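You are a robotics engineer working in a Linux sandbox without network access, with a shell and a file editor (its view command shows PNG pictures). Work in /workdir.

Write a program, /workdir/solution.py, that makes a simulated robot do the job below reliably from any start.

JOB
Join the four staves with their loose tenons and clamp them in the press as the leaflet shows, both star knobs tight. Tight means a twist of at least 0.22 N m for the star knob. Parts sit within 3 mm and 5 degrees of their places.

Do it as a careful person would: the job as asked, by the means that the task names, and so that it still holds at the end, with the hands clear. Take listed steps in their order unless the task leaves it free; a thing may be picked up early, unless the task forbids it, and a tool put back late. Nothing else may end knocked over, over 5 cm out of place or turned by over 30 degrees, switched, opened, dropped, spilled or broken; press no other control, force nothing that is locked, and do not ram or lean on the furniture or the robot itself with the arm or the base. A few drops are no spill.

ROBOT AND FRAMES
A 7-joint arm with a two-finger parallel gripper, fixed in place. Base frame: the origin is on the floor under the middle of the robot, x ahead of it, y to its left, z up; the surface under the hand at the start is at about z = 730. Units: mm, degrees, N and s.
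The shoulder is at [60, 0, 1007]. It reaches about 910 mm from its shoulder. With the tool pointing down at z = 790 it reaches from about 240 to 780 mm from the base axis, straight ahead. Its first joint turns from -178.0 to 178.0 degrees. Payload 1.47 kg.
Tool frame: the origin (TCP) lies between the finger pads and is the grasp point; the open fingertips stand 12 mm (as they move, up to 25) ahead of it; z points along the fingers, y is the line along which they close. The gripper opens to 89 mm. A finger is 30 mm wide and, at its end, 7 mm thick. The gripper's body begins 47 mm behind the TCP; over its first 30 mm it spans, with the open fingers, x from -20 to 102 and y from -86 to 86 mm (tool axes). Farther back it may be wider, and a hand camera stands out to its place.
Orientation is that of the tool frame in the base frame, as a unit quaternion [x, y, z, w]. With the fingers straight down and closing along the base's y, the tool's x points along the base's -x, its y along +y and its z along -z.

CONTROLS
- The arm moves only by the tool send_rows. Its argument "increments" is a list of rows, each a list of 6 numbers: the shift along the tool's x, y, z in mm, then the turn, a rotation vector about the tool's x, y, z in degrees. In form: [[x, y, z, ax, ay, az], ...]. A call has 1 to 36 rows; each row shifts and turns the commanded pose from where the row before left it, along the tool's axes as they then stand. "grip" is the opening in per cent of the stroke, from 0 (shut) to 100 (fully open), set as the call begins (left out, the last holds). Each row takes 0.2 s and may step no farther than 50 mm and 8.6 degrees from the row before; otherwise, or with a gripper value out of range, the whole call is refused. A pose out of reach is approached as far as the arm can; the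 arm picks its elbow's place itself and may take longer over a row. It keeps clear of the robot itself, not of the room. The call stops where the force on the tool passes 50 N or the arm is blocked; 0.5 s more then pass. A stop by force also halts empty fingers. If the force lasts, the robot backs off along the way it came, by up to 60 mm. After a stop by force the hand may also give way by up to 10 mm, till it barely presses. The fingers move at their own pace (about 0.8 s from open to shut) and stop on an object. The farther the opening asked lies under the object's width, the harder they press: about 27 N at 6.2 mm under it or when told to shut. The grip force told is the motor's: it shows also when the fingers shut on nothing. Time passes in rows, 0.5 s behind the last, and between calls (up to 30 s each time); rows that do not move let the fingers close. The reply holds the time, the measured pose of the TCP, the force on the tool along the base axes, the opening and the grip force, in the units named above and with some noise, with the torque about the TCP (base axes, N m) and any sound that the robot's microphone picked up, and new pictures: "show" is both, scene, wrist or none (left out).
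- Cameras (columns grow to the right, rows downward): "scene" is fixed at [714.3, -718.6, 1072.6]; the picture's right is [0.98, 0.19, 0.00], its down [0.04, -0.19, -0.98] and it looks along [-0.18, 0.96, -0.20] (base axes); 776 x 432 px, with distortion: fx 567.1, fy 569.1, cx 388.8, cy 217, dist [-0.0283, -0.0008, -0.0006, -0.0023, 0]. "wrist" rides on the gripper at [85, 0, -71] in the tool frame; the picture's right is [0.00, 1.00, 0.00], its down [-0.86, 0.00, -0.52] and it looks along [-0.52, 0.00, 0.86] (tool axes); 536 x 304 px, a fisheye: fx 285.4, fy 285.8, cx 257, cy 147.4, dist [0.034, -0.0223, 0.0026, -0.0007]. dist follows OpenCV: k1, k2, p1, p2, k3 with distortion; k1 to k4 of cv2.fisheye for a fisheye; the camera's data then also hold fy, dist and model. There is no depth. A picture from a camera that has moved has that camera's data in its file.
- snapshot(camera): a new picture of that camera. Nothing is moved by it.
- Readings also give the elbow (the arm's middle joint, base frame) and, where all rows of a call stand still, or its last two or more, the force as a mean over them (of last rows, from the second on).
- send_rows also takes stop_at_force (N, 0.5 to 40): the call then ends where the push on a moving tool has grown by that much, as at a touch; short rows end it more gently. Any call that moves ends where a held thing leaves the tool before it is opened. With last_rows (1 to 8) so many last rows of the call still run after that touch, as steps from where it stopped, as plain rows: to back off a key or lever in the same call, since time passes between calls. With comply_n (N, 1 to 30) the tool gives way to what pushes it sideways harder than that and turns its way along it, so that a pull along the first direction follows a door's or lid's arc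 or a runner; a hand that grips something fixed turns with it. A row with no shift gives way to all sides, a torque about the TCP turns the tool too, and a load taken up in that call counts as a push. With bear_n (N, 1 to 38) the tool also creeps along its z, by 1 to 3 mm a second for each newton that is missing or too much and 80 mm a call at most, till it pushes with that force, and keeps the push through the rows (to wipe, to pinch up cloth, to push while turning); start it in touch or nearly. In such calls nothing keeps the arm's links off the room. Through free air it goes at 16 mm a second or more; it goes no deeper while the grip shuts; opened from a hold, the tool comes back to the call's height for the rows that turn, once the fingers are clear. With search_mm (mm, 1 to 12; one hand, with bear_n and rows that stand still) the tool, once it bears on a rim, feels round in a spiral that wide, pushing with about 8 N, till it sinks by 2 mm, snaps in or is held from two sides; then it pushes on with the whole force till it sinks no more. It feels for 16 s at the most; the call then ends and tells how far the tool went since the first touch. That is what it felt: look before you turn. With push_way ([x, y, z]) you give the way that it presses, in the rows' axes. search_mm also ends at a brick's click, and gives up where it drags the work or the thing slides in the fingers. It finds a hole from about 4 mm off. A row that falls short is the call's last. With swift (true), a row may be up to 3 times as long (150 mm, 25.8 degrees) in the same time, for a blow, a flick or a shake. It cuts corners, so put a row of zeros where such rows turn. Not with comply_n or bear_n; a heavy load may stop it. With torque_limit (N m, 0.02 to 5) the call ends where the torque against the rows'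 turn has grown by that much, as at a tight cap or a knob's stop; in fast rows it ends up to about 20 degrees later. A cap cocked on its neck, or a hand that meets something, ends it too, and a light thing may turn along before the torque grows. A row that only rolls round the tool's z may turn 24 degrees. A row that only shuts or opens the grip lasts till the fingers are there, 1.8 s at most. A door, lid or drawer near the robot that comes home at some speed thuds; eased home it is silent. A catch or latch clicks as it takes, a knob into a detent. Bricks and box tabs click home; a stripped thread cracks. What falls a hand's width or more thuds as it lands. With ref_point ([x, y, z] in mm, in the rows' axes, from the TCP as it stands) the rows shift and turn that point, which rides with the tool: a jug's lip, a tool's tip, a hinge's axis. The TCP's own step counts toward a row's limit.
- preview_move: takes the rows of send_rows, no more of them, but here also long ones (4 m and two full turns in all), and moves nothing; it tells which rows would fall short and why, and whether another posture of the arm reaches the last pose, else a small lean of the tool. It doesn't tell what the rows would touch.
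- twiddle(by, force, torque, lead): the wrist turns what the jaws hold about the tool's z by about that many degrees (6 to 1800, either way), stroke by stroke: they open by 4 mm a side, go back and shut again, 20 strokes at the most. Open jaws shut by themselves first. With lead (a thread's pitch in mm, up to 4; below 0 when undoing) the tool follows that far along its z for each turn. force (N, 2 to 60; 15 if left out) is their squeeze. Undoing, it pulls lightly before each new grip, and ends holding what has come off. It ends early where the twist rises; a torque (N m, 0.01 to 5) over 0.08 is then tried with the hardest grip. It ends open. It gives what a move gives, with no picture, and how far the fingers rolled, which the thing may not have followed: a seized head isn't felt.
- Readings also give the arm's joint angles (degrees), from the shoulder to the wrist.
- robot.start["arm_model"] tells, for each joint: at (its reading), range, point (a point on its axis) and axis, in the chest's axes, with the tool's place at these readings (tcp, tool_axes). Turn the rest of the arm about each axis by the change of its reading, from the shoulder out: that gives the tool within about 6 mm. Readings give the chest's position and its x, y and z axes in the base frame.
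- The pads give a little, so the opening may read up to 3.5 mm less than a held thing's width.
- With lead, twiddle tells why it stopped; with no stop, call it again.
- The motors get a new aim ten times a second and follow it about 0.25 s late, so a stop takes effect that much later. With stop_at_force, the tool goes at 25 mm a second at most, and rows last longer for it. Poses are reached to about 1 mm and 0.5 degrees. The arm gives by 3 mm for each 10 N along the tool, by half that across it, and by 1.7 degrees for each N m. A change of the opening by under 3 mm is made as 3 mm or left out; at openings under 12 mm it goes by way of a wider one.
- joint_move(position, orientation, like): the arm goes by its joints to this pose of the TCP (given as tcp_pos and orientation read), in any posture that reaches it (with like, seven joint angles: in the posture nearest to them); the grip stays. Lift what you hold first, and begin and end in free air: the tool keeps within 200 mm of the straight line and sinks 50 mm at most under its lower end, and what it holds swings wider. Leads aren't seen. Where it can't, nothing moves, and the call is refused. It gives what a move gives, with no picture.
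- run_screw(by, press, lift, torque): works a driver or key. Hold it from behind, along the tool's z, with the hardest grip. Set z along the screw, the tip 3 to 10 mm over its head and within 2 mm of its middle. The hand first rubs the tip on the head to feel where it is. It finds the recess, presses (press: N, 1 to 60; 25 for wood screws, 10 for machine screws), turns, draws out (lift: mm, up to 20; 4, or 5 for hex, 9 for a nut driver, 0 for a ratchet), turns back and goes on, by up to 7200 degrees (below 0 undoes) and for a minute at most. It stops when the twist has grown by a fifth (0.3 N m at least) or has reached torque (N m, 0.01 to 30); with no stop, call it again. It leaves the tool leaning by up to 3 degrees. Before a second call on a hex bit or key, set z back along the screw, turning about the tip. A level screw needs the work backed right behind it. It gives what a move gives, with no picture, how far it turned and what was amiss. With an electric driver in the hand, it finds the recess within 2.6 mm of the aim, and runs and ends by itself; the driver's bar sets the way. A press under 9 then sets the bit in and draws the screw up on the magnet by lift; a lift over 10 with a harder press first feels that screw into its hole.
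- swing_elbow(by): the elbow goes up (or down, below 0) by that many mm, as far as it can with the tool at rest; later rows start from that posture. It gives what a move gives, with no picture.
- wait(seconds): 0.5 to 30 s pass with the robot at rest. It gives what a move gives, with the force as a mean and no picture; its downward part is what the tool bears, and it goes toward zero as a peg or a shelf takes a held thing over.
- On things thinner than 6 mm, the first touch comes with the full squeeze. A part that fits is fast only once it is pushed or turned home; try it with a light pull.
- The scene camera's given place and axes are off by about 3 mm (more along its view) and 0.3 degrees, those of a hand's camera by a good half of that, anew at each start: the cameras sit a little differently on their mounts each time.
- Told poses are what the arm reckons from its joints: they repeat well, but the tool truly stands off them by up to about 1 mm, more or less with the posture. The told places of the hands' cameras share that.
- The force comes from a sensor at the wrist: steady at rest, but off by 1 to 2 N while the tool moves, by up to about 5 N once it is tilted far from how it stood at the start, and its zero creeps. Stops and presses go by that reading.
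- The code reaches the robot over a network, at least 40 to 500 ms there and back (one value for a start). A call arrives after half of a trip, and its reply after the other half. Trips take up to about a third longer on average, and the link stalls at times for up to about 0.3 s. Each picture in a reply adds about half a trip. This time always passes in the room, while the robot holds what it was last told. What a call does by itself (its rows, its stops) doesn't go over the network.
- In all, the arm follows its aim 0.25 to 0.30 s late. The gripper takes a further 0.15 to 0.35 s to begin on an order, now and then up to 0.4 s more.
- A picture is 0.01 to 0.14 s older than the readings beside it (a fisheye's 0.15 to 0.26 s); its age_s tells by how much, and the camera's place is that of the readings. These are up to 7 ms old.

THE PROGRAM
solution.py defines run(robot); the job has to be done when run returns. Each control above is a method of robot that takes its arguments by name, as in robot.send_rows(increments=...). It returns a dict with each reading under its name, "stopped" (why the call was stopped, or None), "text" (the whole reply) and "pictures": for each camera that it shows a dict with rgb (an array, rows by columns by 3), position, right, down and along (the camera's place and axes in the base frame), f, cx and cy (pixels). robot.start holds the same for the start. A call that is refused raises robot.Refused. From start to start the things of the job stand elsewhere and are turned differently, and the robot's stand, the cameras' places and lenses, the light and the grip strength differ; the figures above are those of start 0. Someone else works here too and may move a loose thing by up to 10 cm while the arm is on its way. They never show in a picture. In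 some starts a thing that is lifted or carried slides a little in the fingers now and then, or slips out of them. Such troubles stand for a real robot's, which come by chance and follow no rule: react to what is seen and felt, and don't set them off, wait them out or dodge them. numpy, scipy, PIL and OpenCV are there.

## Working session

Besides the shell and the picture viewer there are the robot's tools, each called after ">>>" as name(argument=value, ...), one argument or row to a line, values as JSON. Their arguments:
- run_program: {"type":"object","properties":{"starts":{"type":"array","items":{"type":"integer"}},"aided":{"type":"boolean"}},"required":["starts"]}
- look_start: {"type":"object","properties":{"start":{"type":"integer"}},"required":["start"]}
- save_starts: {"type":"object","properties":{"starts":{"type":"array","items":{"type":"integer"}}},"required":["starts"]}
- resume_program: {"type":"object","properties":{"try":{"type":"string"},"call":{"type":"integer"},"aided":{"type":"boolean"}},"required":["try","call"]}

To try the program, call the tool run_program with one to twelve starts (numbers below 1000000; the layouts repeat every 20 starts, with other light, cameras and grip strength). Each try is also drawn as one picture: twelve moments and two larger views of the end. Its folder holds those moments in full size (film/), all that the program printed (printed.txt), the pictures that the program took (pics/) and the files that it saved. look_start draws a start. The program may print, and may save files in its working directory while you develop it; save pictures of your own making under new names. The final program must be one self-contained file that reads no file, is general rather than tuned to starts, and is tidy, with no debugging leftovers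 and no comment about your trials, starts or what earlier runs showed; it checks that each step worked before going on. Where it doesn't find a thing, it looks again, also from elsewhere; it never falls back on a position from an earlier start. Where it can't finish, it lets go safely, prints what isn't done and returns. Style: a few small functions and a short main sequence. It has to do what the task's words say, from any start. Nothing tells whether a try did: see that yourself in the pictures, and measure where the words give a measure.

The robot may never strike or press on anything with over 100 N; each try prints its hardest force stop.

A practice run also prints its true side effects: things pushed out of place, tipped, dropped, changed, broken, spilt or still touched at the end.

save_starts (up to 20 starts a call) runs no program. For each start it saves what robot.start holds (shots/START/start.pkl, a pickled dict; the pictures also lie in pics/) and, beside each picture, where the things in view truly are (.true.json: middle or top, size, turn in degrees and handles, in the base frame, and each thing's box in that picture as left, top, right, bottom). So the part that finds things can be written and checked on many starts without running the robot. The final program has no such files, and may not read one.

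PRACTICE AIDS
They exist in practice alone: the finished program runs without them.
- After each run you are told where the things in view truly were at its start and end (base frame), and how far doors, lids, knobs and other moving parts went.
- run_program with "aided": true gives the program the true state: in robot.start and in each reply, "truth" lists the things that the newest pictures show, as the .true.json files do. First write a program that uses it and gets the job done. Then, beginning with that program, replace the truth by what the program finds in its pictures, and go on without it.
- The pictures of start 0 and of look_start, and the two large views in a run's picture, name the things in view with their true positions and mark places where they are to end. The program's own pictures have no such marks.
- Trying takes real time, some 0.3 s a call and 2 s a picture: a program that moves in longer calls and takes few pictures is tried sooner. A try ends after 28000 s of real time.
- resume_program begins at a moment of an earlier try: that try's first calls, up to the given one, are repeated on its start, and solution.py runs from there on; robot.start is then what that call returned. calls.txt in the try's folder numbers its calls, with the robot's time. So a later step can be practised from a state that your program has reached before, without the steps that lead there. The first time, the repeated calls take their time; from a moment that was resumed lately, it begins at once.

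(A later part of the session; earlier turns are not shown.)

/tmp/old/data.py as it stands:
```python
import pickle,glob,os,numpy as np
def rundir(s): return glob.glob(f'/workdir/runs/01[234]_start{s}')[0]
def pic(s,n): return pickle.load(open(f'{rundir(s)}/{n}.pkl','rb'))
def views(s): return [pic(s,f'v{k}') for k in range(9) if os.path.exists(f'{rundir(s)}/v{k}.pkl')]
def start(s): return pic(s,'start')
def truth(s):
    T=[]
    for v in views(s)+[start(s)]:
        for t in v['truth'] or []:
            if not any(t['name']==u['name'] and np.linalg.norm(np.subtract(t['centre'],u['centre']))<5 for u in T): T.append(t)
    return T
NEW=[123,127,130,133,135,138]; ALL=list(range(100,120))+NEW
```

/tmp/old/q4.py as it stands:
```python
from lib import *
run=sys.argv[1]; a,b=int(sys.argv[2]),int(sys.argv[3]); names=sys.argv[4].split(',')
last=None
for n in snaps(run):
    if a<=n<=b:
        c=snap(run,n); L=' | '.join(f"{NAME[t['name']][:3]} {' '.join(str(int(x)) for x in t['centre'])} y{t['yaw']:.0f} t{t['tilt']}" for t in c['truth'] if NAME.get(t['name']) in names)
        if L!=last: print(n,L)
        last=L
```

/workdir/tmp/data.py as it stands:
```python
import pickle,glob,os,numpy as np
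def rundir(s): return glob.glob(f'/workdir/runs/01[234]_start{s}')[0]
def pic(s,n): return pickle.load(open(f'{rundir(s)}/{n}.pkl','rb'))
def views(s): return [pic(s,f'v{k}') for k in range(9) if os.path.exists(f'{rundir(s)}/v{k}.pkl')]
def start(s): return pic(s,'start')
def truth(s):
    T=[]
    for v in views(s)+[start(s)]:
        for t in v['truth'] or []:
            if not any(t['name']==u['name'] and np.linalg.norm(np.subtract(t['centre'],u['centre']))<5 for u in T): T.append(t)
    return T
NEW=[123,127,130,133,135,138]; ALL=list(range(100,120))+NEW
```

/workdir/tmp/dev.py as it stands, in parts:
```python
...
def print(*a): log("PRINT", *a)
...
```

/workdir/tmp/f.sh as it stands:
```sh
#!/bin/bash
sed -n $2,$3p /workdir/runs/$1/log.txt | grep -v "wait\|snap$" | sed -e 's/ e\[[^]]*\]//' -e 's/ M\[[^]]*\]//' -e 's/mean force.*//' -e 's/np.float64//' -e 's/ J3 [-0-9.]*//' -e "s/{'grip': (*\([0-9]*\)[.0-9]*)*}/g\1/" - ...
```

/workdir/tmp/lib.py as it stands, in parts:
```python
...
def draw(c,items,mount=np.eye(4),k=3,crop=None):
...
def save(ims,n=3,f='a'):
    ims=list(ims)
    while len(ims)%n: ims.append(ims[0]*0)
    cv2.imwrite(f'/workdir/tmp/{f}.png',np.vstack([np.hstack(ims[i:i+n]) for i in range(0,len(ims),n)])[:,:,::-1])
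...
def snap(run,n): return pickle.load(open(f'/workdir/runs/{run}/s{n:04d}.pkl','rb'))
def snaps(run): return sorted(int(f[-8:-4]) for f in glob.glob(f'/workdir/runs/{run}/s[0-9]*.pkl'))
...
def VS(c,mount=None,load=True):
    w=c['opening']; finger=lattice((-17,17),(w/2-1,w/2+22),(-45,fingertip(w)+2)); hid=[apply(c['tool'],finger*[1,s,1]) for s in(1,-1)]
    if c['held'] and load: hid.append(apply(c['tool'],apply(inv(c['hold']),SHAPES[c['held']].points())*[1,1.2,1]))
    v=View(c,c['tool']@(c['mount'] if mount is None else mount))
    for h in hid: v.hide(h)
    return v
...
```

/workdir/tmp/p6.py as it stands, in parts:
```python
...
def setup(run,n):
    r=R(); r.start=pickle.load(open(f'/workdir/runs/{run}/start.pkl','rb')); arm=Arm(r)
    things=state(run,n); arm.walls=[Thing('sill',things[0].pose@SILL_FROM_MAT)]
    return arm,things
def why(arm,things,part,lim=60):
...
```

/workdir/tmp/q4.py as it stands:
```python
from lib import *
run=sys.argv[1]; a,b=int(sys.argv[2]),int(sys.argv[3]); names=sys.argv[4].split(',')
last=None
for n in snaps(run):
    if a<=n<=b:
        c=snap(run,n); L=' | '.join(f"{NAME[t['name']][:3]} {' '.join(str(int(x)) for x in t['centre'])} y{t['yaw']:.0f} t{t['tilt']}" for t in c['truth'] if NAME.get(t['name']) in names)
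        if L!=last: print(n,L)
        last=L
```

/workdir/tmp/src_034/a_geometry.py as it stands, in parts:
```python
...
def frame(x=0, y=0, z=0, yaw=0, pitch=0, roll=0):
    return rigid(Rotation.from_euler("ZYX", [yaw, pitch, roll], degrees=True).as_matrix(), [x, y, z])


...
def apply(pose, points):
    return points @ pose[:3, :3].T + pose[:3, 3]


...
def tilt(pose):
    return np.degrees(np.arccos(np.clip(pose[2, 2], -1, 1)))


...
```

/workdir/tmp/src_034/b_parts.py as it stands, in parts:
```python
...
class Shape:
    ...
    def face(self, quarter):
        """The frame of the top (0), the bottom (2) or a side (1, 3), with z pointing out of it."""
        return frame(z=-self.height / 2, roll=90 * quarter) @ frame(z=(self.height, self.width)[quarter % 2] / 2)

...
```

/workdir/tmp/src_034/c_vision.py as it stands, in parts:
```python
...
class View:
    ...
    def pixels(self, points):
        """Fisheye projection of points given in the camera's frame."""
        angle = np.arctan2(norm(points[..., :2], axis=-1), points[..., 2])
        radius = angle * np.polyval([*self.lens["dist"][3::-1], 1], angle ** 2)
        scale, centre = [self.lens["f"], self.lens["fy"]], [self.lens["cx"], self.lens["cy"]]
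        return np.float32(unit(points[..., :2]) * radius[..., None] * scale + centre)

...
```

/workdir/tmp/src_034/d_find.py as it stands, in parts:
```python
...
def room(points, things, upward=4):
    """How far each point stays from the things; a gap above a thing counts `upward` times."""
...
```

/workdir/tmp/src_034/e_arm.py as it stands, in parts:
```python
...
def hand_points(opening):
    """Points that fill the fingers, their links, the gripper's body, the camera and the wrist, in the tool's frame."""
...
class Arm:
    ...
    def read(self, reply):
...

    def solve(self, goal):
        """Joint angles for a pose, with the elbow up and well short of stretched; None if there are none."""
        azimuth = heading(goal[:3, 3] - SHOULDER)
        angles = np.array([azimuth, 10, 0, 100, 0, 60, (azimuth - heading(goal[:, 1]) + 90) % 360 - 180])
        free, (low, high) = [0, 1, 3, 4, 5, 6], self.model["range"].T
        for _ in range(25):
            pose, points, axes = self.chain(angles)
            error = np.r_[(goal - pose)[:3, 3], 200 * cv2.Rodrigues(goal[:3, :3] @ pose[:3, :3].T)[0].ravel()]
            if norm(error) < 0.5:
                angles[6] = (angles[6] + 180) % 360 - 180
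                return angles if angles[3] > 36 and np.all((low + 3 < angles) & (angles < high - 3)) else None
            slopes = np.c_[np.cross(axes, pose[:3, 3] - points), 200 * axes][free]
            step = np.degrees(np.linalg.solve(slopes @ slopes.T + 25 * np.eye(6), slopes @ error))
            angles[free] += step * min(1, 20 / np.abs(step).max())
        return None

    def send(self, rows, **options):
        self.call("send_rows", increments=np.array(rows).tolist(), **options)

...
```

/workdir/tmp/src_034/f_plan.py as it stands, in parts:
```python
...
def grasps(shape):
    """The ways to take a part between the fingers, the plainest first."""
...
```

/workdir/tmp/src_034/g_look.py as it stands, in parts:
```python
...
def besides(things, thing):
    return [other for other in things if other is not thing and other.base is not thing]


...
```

View /workdir/tmp/a.png

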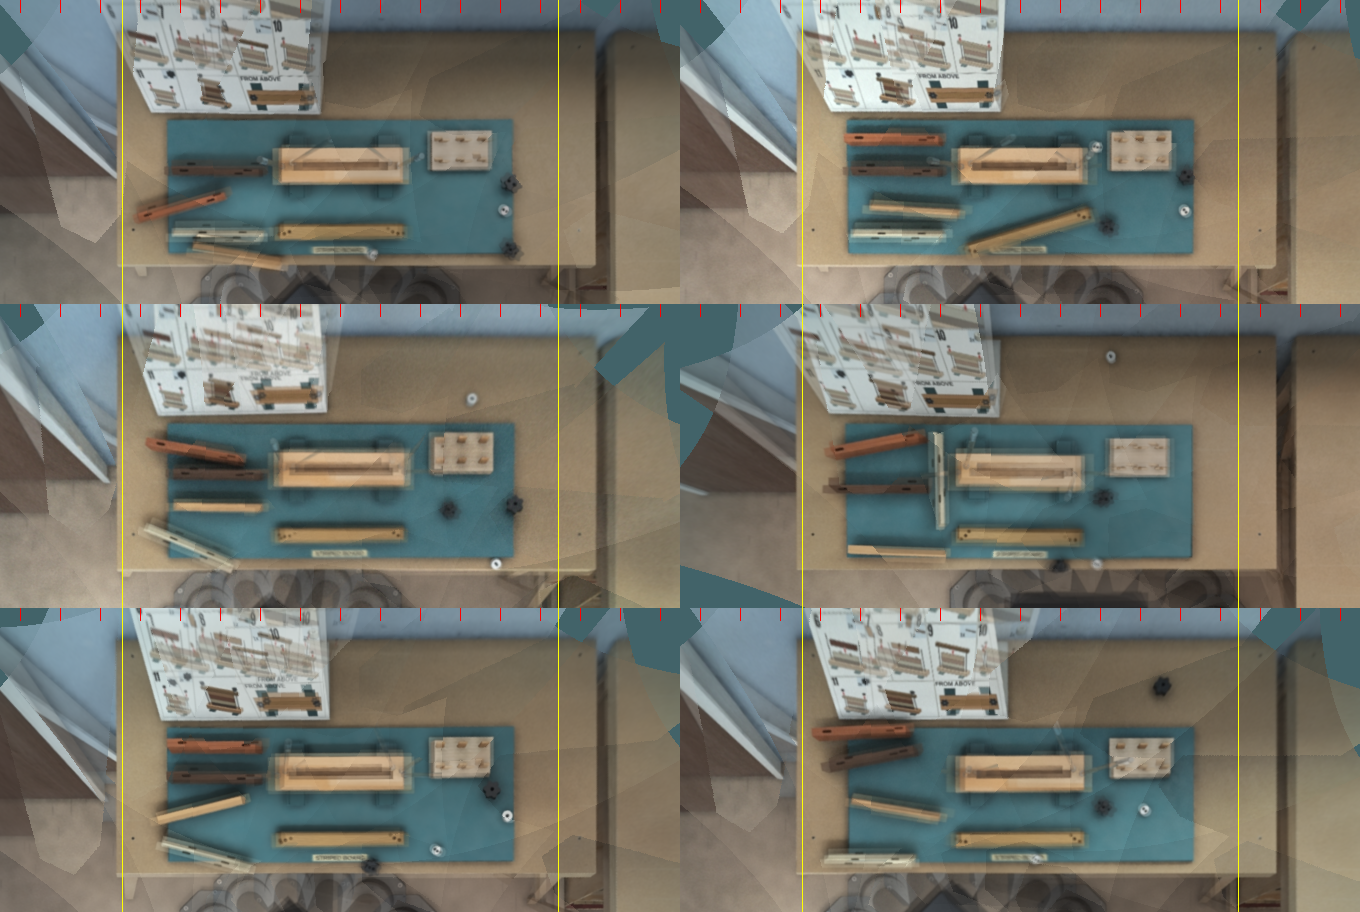

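```bash
cd /workdir; tmp/f.sh 034_start499 835 878 170 ; cd tmp; python q4.py 034_start499 0 900 spacer; grep -A12 "^==== draw_near" ../runs/0{21,22,19,31,32}_start{419,319,479,499,459,219}/log.txt 2>/dev/null | grep -v "join\|snap" | cut -c1-200
```

```text
touch: 5.8 off [4.2 -0.5 0. ]
 619 send6 f5 [544.6 308.2 925.1] F[-0.3 1.4 2.2] op18 J7 -125.8 
 620 send1 g35 [545.1 308.4 923.8] F[-0.2 0.6 0.5] op32.4 J7 -125.9 
 621 send5 [557 295.3 1002] F[0 0.7 0.6] op32.4 J7 -119.9 
 624 send8 [556.7 294.8 1061.5] F[0 0.8 0.5] op32.4 J7 -113.8 
refit: beech met 0.79 [539.5 313.2 920.5] y-45.2 t0 moved [-0. -2. -0. -0.2] T[539 313 901] y-45 t0 d(local)[-0.2 -0.5 -0.5]
==== draw_near () @call 624
> locate spacer @call 624
 625 join [644.2 175.6 1054.9] F[-0.6 0.8 0.9] op32.4 J7 -103 
 628 join [664.7 79 1053.9] F[0.4 1 0.7] op32.4 J7 -102 
find: spacer met 0.69 [893.2 209.7 740.5] y14.5 t0 T[894 210 735] y10 t0 d(local)[0.8 0.1 -0.5]
easiest_grasp: cost 11.2 face [0. 0. 1.] lean 45 at [6.9 0. 20.6] open 46
 631 join [867.3 203.3 1053.7] F[-0.4 0.7 0.6] op32.4 J7 -0.7 
 632 send8 g51 [886.5 208.2 851.4] F[-0.4 1 0.2] op45.6 J7 -0.7 
refit: spacer met 0.77 [893.9 210.3 740.5] y14.6 t0 moved [0.8 0.4 0. 0. ] T[894 210 735] y10 t0 d(local)[0.1 -0.3 -0.5]
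 635 send4 [887.1 208.6 791.5] F[-0.1 0.9 0.5] op45.6 J7 -0.7 
 636 send7 f8 [887.4 208.5 761.6] F[-0.4 0.7 0.5] op45.6 J7 -0.7 
 637 send1 g0 [887.4 208.5 761.5] F[-0.2 0.7 0.5] op0.0/17 J7 -0.7 
PRINT the fingers did not close on the spacer properly
 638 send1 g15 [887.3 208.5 761.4] F[-0.1 0.5 0.6] op14.1 J7 -0.7 
 639 send12 [867.7 202.8 1054] F[-0.3 0.7 0.3] op14.1 J7 -0.6 
> locate spacer @call 639
 640 join [643.8 176.7 1054.3] F[-0.1 0.7 0.5] op14.1 J7 -102.1 
 643 join [664.9 79.4 1053.7] F[-0.5 0.7 0.1] op14.1 J7 -102.7 
find: spacer met 0.71 [946.3 130.6 740.5] y8.7 t0 T[947 131 735] y6 t0 d(local)[0.7 0.3 -0.5]
easiest_grasp: None
easiest_grasp: None
easiest_grasp: None
> drag_clear spacer @call 645
PRINT the hand cannot get at the spacer
> locate spacer @call 645
 646 join [659.8 115.6 1054.3] F[0 0.7 0.6] op14.1 J7 -102.2 
3 spa 894 210 735 y10 t0 | spa 651 -123 735 y-175 t0
642 spa 947 131 735 y6 t0 | spa 651 -123 735 y-175 t0
../runs/031_start479/log.txt:==== draw_near () @call 387
../runs/031_start479/log.txt-> locate spacer @call 387
../runs/031_start479/log.txt-  389 wait  t714 [643.3, 176.6, 1054.0] e[-0.8  0.7 -0.2] F[-0.1, 0.2, -0.4] M[-0.01, -0.02, 0.02] op32.3 J3 -1.2 J7 -103.1  mean force: [-0.16, 0.01, -0.48]
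../runs/031_start479/log.txt-  392 wait  t716 [664.0, 79.9, 1054.2] e[-0.9  1.   0. ] F[-0.3, 0.1, -0.8] M[0.02, -0.04, 0.0] op32.3 J3 1.1 J7 -102.3  mean force: [-0.17, 0.12, -0.55]
../runs/031_start479/log.txt-find: spacer met 0.66 [893.6 210.1 739.8] y14.1 t0.0 T[894.0, 210.0, 735.0] y10.0 t0 d(local)[ 0.4 -0.2  0.2] (0.3s)
../runs/031_start479/log.txt-easiest_grasp: cost 11.2 face [0. 0. 1.] lean 45 at [ 6.9  0.  20.6] open 46 (5.1s)
../runs/031_start479/log.txt-  395 send8 {'grip': np.float64(51.68539325842696)} t728 [886.7, 207.7, 850.0] e[-0.2 -0.7 -0.4] F[0.0, 0.3, -0.4] M[-0.01, -0.06, 0.01] op46.5 J3 0.0 J7 0.3 
../runs/031_start479/log.txt-  396 wait  t730 [886.8, 207.7, 850.5] e[-0.1 -0.7  0.1] F[0.1, 0.4, -0.4] M[-0.03, -0.03, -0.02] op46.5 J3 0.0 J7 0.3  mean force: [-0.06, 0.36, -0.33]
```

```bash
cd /workdir/tmp; cat > q11.py <<'E'
from p6 import *
arm,things=setup('034_start499',630)
part=max([t for t in things if t.name=='spacer'],key=lambda t:t.pose[0,3])
part.pose=frame(946.3,130.6,740.5,8.7)
print(apply(inv(things[0].pose),part.pose[:3,3]),[(t.name,t.pose[:3,3]) for t in things if t.name in('block','knob','leaflet')])
why(arm,things,part,40)
E
python q11.py
```

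```text
[417.09 206.99  -0.04] [('leaflet', array([515.59, 640.21, 862.32])), ('block', array([774.  , 131.68, 757.61])), ('knob', array([772.84, -57.46, 763.54])), ('knob', array([655.89,  55.77, 763.54]))]
```

```bash
cd /workdir/tmp; cat > q11.py <<'E'
from p6 import *
arm,things=setup('034_start499',630)
print(arm.model['range'].T, arm.model['point'], arm.model['tcp'])
part=max([t for t in things if t.name=='spacer'],key=lambda t:t.pose[0,3])
import inspect,textwrap
src=open('/workdir/src/e_arm.py').read()
src=src[src.index('    def solve'):src.index('    def send')].replace('angles[3] > 36 and ','').replace('range(25)','range(200)')
exec(textwrap.dedent(src))
for r in (860,880,897,920,940):
  for lean in (30,45,55,65,72,80):
    for sgn in (1,-1):
        p=frame(60,0,740.5,8.4)@frame(r)
        g=[g for g in grasps(part.shape) if abs(180-tilt(g.hold)-lean)<4 and g.face[2,2]>0 and abs(g.hold[2,1])<.01]
        g=[x for x in g if (x.face@x.hold)[0,2]>0 and abs((x.face@x.hold)[1,2])<.01 and np.sign((x.face@x.hold)[2,0])==sgn]
        if not g: continue
        tool=p@g[0].face@g[0].hold
        a=solve(arm,tool); print(r,lean,sgn,a, 'minz',apply(tool,hand_points(46))[:,2].min().round(),'things',room(apply(tool,hand_points(46)),besides(things,part)).min().round())
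E
python q11.py
```

```text
[[-175. -116. -175.   -3. -175.  -95. -175.]
 [ 175.  118.  175.  181.  175.  178.  175.]] [[ 60.    0.    0. ]
 [ 60.    0.    0. ]
 [ 65.8   4.6 292.9]
 [105.9  38.5 291.6]
 [373.9 264.9 277.3]
 [373.9 264.9 277.3]
 [431.9 313.9 180.3]] [431.8 313.9  30.5]
860 30 1 None minz 734.0 things 0.0
860 30 -1 None minz 734.0 things 0.0
860 45 1 [ 8.4  79.26  0.   44.9  -0.04 10.85  0.03] minz 734.0 things 0.0
860 55 1 [ 8.43 79.43  0.   52.34  0.2  -6.76 -0.19] minz 734.0 things 0.0
860 65 1 [  8.41  84.37   0.    51.34   0.04 -20.7   -0.05] minz 734.0 things 0.0
860 65 -1 None minz 685.0 things 0.0
860 80 1 None minz 711.0 things 0.0
860 80 -1 None minz 656.0 things 0.0
880 30 1 None minz 734.0 things 4.0
880 30 -1 None minz 734.0 things 4.0
880 45 1 None minz 734.0 things 7.0
880 55 1 [ 8.4  90.13  0.   31.75 -0.07  3.13  0.06] minz 734.0 things 3.0
880 65 1 [  8.42  95.66   0.    29.4    0.13 -10.05  -0.13] minz 734.0 things 0.0
880 65 -1 None minz 685.0 things 0.0
880 80 1 None minz 711.0 things 0.0
880 80 -1 None minz 656.0 things 0.0
897 30 1 None minz 734.0 things 15.0
897 30 -1 None minz 734.0 things 15.0
897 45 1 None minz 734.0 things 14.0
897 55 1 None minz 734.0 things 12.0
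897 65 1 None minz 734.0 things 0.0
897 65 -1 None minz 685.0 things 0.0
897 80 1 None minz 711.0 things 0.0
897 80 -1 None minz 656.0 things 0.0
920 30 1 None minz 734.0 things 15.0
920 30 -1 None minz 734.0 things 15.0
920 45 1 None minz 734.0 things 14.0
920 55 1 None minz 734.0 things 13.0
920 65 1 None minz 734.0 things 0.0
920 65 -1 None minz 685.0 things 0.0
920 80 1 None minz 711.0 things 0.0
920 80 -1 None minz 656.0 things 0.0
940 30 1 None minz 734.0 things 15.0
940 30 -1 None minz 734.0 things 15.0
940 45 1 None minz 734.0 things 14.0
940 55 1 None minz 734.0 things 13.0
940 65 1 None minz 734.0 things 0.0
940 65 -1 None minz 685.0 things 0.0
940 80 1 None minz 711.0 things 0.0
940 80 -1 None minz 656.0 things 0.0
```

```bash
cd /workdir; tmp/f.sh 034_start497 570 760 150 | grep -v "^ [0-9]* join"; cd tmp; python q4.py 034_start497 400 560 tenon,spacer
```

```text
 427 send8 g31 [720.3 148.8 878.6] F[0.2 0.9 0.3] op28.1 J7 -122.5 
refit: block met 0.93 [668.4 166.4 757.9] y-45 t0 moved [0.8 -0.4 0. 0. ] T[668 166 749] y-45 t0 d(local)[-0. -0.5 -0.4]
 430 send4 [720.9 149.1 818.2] F[0.1 0.8 0.5] op28.1 J7 -122.3 
 431 send7 f8 [721 148.8 788.4] F[0.1 0.9 0.4] op28.1 J7 -122.2 
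 432 send1 g0 [721.1 148.8 788.5] F[0.2 1 0.4] op5.9/20 J7 -122.2 
 433 send4 [721.1 149.7 808.2] F[0.1 1 0.2] op5.9 J7 -122.1 
DROP lift tenon 233
 434 send6 [682 140.9 1041.3] F[0.1 0.9 0.4] op5.9 J7 -121.7 
 435 send3 [681.9 141.4 1040.9] F[0.3 1 0.2] op5.9 J7 -127.6 
 436 send7 g22 [681.9 141.4 1040.9] F[0.2 1 0.2] op20.1 J7 -127.6 out of reach approached as far as the arm can: row 1 (row 1: the arm is stretched; s
 437 send1 g0 [681.9 141.4 1040.9] F[0.3 0.9 0.2] op0.0/17 J7 -127.6 
PRINT the tenon slipped out of the fingers
 438 send1 g15 [681.9 141.4 1040.9] F[0.2 0.8 0] op13.9 J7 -127.6 
> locate block @call 438
refit: block met 0.91 [668.1 167.1 757.9] y-44.9 t0 moved [-0.7 0.3 0. 0.1] T[668 166 749] y-45 t0 d(local)[0.7 -0.8 -0.4]
> locate tenon @call 444
find: tenon met 0.15 [823.2 59.7 733.8] y-144.7 t90 T[600 271 749] y36 t72 d(local)[59.8 15.2 316.5]
find: tenon met 0.17 [756.2 215.9 733.8] y-156.6 t90 T[600 271 749] y36 t72 d(local)[121.4 15.2 127.7]
find: tenon met 0.70 [611.1 261.8 743.8] y48.2 t90 T[600 271 749] y36 t72 d(local)[-0.5 5.2 0.6]
easiest_grasp: None
easiest_grasp: None
easiest_grasp: cost 12.2 face [0. 1. -0.] lean 24 at [8.3 0. 23.5] open 52
 485 send8 g58 [587.4 268.9 860.2] F[0.8 1 0.2] op52.1 J7 162.2 
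refit: tenon met 0.48 [612.2 261.3 743.8] y42.6 t90 moved [0.4 0. 1.2 -0. ] T[600 271 749] y36 t72 d(local)[-2.5 5.2 -0.4]
find: tenon met 0.80 [592.5 283.8 743.8] y-143.3 t90 T[600 271 749] y36 t72 d(local)[1.7 5.2 0.2]
refit: tenon met 0.48 [611.7 260.6 743.8] y40.1 t90 moved [-0.9 0. 0.2 -0. ] T[600 271 749] y36 t72 d(local)[-2.2 5.2 -0.5]
 488 send4 [608.7 277.9 800.5] F[0.8 0.9 0.1] op52.1 J7 166.3 
 489 send7 f5 [608.2 278 776.3] F[1 0.9 0] op52.1 J7 166.5 
 490 send10 f2.5 [608.3 277.9 767.7] F[0.5 0.8 0.8] op52.1 J7 166.6 STOP9
 491 send1 g0 [608.1 278.7 770.2] F[0.2 1.8 4.8] op5.9/20 J7 166.7 
PRINT the fingers did not close on the tenon properly
 492 send1 g22 [607.9 278.6 770.3] F[0.6 1.1 0.9] op20.1 J7 166.7 
 493 send12 [536.2 241.8 1051.9] F[0.9 0.8 0.3] op20.1 J7 164.2 
 494 send2 [537 241.8 1053.3] F[0.9 0.8 0.1] op20.1 J7 164.1 
> locate tenon @call 494
find: tenon met 0.40 [525.4 214.4 785.8] y64.2 t90 T[483 300 812] y-46 t0 d(local)[58.6 26.2 -60.4]
find: tenon met 0.36 [480.9 166.2 765.8] y148.6 t90 T[483 300 812] y-46 t0 d(local)[68. 46.2 130.3]
find: tenon met 0.38 [117.5 539.7 781.8] y108.4 t90 T[385 399 812] y-45 t0 d(local)[-217.8 30.2 224.5]
find: tenon met 0.41 [102.9 548.6 781.8] y-158.3 t90 T[385 399 812] y-45 t0 d(local)[-206.8 30.2 -228.3]
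find: tenon met 0.40 [101.7 548. 781.8] y-154.8 t90 T[385 399 812] y-45 t0 d(local)[-193.1 30.2 -240.3]
find: tenon met 0.42 [123.1 531.1 781.8] y72.9 t90 T[385 399 812] y-45 t0 d(local)[-49.4 30.2 304.2]
easiest_grasp: None
easiest_grasp: cost 20 face [0. 1. -0.] lean 55 at [14.6 0. 21.5] open 42
573 joint_move EXC it found no way there; nothing moved
 575 send2 [95.4 539.5 1051.6] F[-1 1.2 0.9] op20.1 J7 121.3 
 576 send5 g47 [95.4 539.3 896] F[-0.8 1.2 0.8] op41.9 J7 134.8 
refit: tenon met 0.24 [123. 532.5 781.8] y70.6 t90 moved [1.3 0. -0.5 0. ] T[385 399 812] y-45 t0 d(local)[-38.9 30.2 306.5]
find: tenon met 0.34 [101.6 547.4 781.8] y-152.5 t90 T[385 399 812] y-45 t0 d(local)[-182.7 30.2 -247.5]
refit: tenon met 0.24 [123. 532.5 781.8] y70.6 t90 moved [1.3 0. -0.5 0. ] T[385 399 812] y-45 t0 d(local)[-38.9 30.2 306.5]
PRINT the tenon is not where it was seen
 579 send8 [94.6 539.3 1051.5] F[-0.8 1 0.8] op41.9 J7 121.4 
> locate tenon @call 579
refit: tenon met 0.26 [123. 529.6 781.8] y73.1 t90 moved [-1.5 0. 0.4 -0. ] T[385 399 812] y-45 t0 d(local)[-48.9 30.2 303.6]
405 ten 385 399 812 y-45 t0 | ten 402 382 846 y135 t2 | ten 290 310 1040 y-45 t8 | ten 484 301 812 y-46 t0 | ten 466 318 846 y-45 t0 | ten 721 148 760 y-45 t0 | spa 601 250 745 y65 t0 | spa 644 -16 745 y-42 t0
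409 ten 385 399 812 y-45 t0 | ten 402 382 846 y135 t2 | ten 378 407 943 y-45 t1 | ten 484 301 812 y-46 t0 | ten 466 318 846 y-45 t0 | ten 721 148 760 y-45 t0 | spa 601 250 745 y65 t0 | spa 644 -16 745 y-42 t0
418 ten 385 399 812 y-45 t0 | ten 402 382 846 y135 t0 | ten 377 406 882 y-45 t0 | ten 484 301 812 y-46 t0 | ten 466 319 846 y-45 t0 | ten 721 148 760 y-45 t0 | spa 601 250 745 y65 t0 | spa 644 -16 745 y-42 t0
441 ten 385 399 812 y-45 t0 | ten 402 382 846 y135 t0 | ten 377 406 882 y-45 t0 | ten 484 301 812 y-46 t0 | ten 466 319 846 y-45 t0 | ten 600 271 749 y36 t72 | spa 601 250 745 y65 t0 | spa 644 -16 745 y-42 t0
497 ten 385 399 812 y-45 t0 | ten 402 382 846 y135 t0 | ten 377 406 882 y-45 t0 | ten 483 300 812 y-46 t0 | ten 465 318 846 y-45 t0 | ten 598 269 755 y42 t0 | spa 599 245 745 y58 t0 | spa 644 -16 745 y-42 t0
```

```bash
cd /workdir/tmp; cat > q12.py <<'E'
from lib import *
# run  snaps  x,y,z -> crops round that point
ims=[]
for spec in sys.argv[1:]:
    run,ns,p=spec.split(':'); p=np.array([float(x) for x in p.split(',')])
    for n in ns.split(','):
        n=min(snaps(run),key=lambda k:abs(k-int(n))); c=snap(run,n); v=VS(c); k=4
        im=draw(c,[],k=k); x,y=(v.pixels(apply(inv(v.camera),p))+.5)*k-.5
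        im=cv2.getRectSubPix(im,(420,420),(float(x),float(y))); cv2.putText(im,f'{run[-3:]}/{n}',(5,25),0,.8,(255,255,0),2); ims.append(im)
save(ims,4)
E
python q4.py 034_start500 150 330 tenon; python q4.py 034_start503 100 200 tenon;  python q12.py 034_start497:441,487,497,500:600,270,750 034_start500:215,218,240,243:760,153,743 034_start503:140,143,160,163:587,70,749
```

```text
157 ten 456 329 812 y-45 t0 | ten 722 78 760 y-45 t0 | ten 757 43 760 y-45 t0 | ten 554 230 812 y135 t0 | ten 756 112 760 y-45 t0 | ten 791 77 760 y-45 t0
189 ten 455 329 812 y-45 t1 | ten 722 78 760 y-45 t0 | ten 757 43 760 y-45 t0 | ten 555 230 812 y135 t0 | ten 756 112 760 y-45 t0 | ten 791 77 760 y-45 t0
213 ten 455 329 812 y-45 t1 | ten 760 153 743 y-137 t90 | ten 757 43 760 y-45 t0 | ten 555 230 812 y135 t0 | ten 757 113 761 y-45 t8 | ten 791 77 760 y-45 t0
317 ten 455 329 812 y-45 t1 | ten 760 153 743 y-137 t90 | ten 757 43 760 y-45 t0 | ten 555 230 812 y135 t0 | ten 464 138 1038 y-45 t0 | ten 791 77 760 y-45 t0
321 ten 455 329 812 y-45 t1 | ten 760 153 743 y-137 t90 | ten 757 43 760 y-45 t0 | ten 555 230 812 y135 t0 | ten 473 311 905 y-45 t0 | ten 791 77 760 y-45 t0
330 ten 455 329 812 y-45 t1 | ten 760 153 743 y-137 t90 | ten 757 43 760 y-45 t0 | ten 555 230 812 y135 t0 | ten 473 311 846 y-45 t0 | ten 791 77 760 y-45 t0
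103 ten 375 119 1040 y-90 t0 | ten 516 -105 760 y-90 t0 | ten 516 -155 760 y-90 t0 | ten 564 -55 760 y-90 t0 | ten 564 -105 760 y-90 t0 | ten 564 -155 760 y-90 t0
107 ten 505 260 873 y-90 t0 | ten 516 -105 760 y-90 t0 | ten 516 -155 760 y-90 t0 | ten 564 -55 760 y-90 t0 | ten 564 -105 760 y-90 t0 | ten 564 -155 760 y-90 t0
116 ten 505 260 812 y-91 t0 | ten 516 -105 760 y-90 t0 | ten 516 -155 760 y-90 t0 | ten 564 -55 760 y-90 t0 | ten 564 -105 760 y-90 t0 | ten 564 -155 760 y-90 t0
140 ten 505 260 812 y-91 t0 | ten 516 -105 760 y-90 t0 | ten 516 -155 760 y-90 t0 | ten 564 71 755 y177 t90 | ten 564 -105 760 y-90 t0 | ten 564 -155 760 y-90 t0
160 ten 505 260 812 y-91 t0 | ten 516 -105 760 y-90 t0 | ten 516 -155 760 y-90 t0 | ten 587 70 749 y-180 t90 | ten 564 -105 760 y-90 t0 | ten 564 -155 760 y-90 t0
187 ten 505 260 812 y-91 t0 | ten 375 260 1040 y-90 t0 | ten 516 -155 760 y-90 t0 | ten 587 70 749 y-180 t90 | ten 564 -105 760 y-90 t0 | ten 564 -155 760 y-90 t0
191 ten 505 260 812 y-91 t0 | ten 505 121 873 y-90 t0 | ten 516 -155 760 y-90 t0 | ten 587 70 749 y-180 t90 | ten 564 -105 760 y-90 t0 | ten 564 -155 760 y-90 t0
200 ten 505 260 812 y-90 t0 | ten 505 120 812 y-90 t0 | ten 516 -155 760 y-90 t0 | ten 587 70 749 y-180 t90 | ten 564 -105 760 y-90 t0 | ten 564 -155 760 y-90 t0
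```

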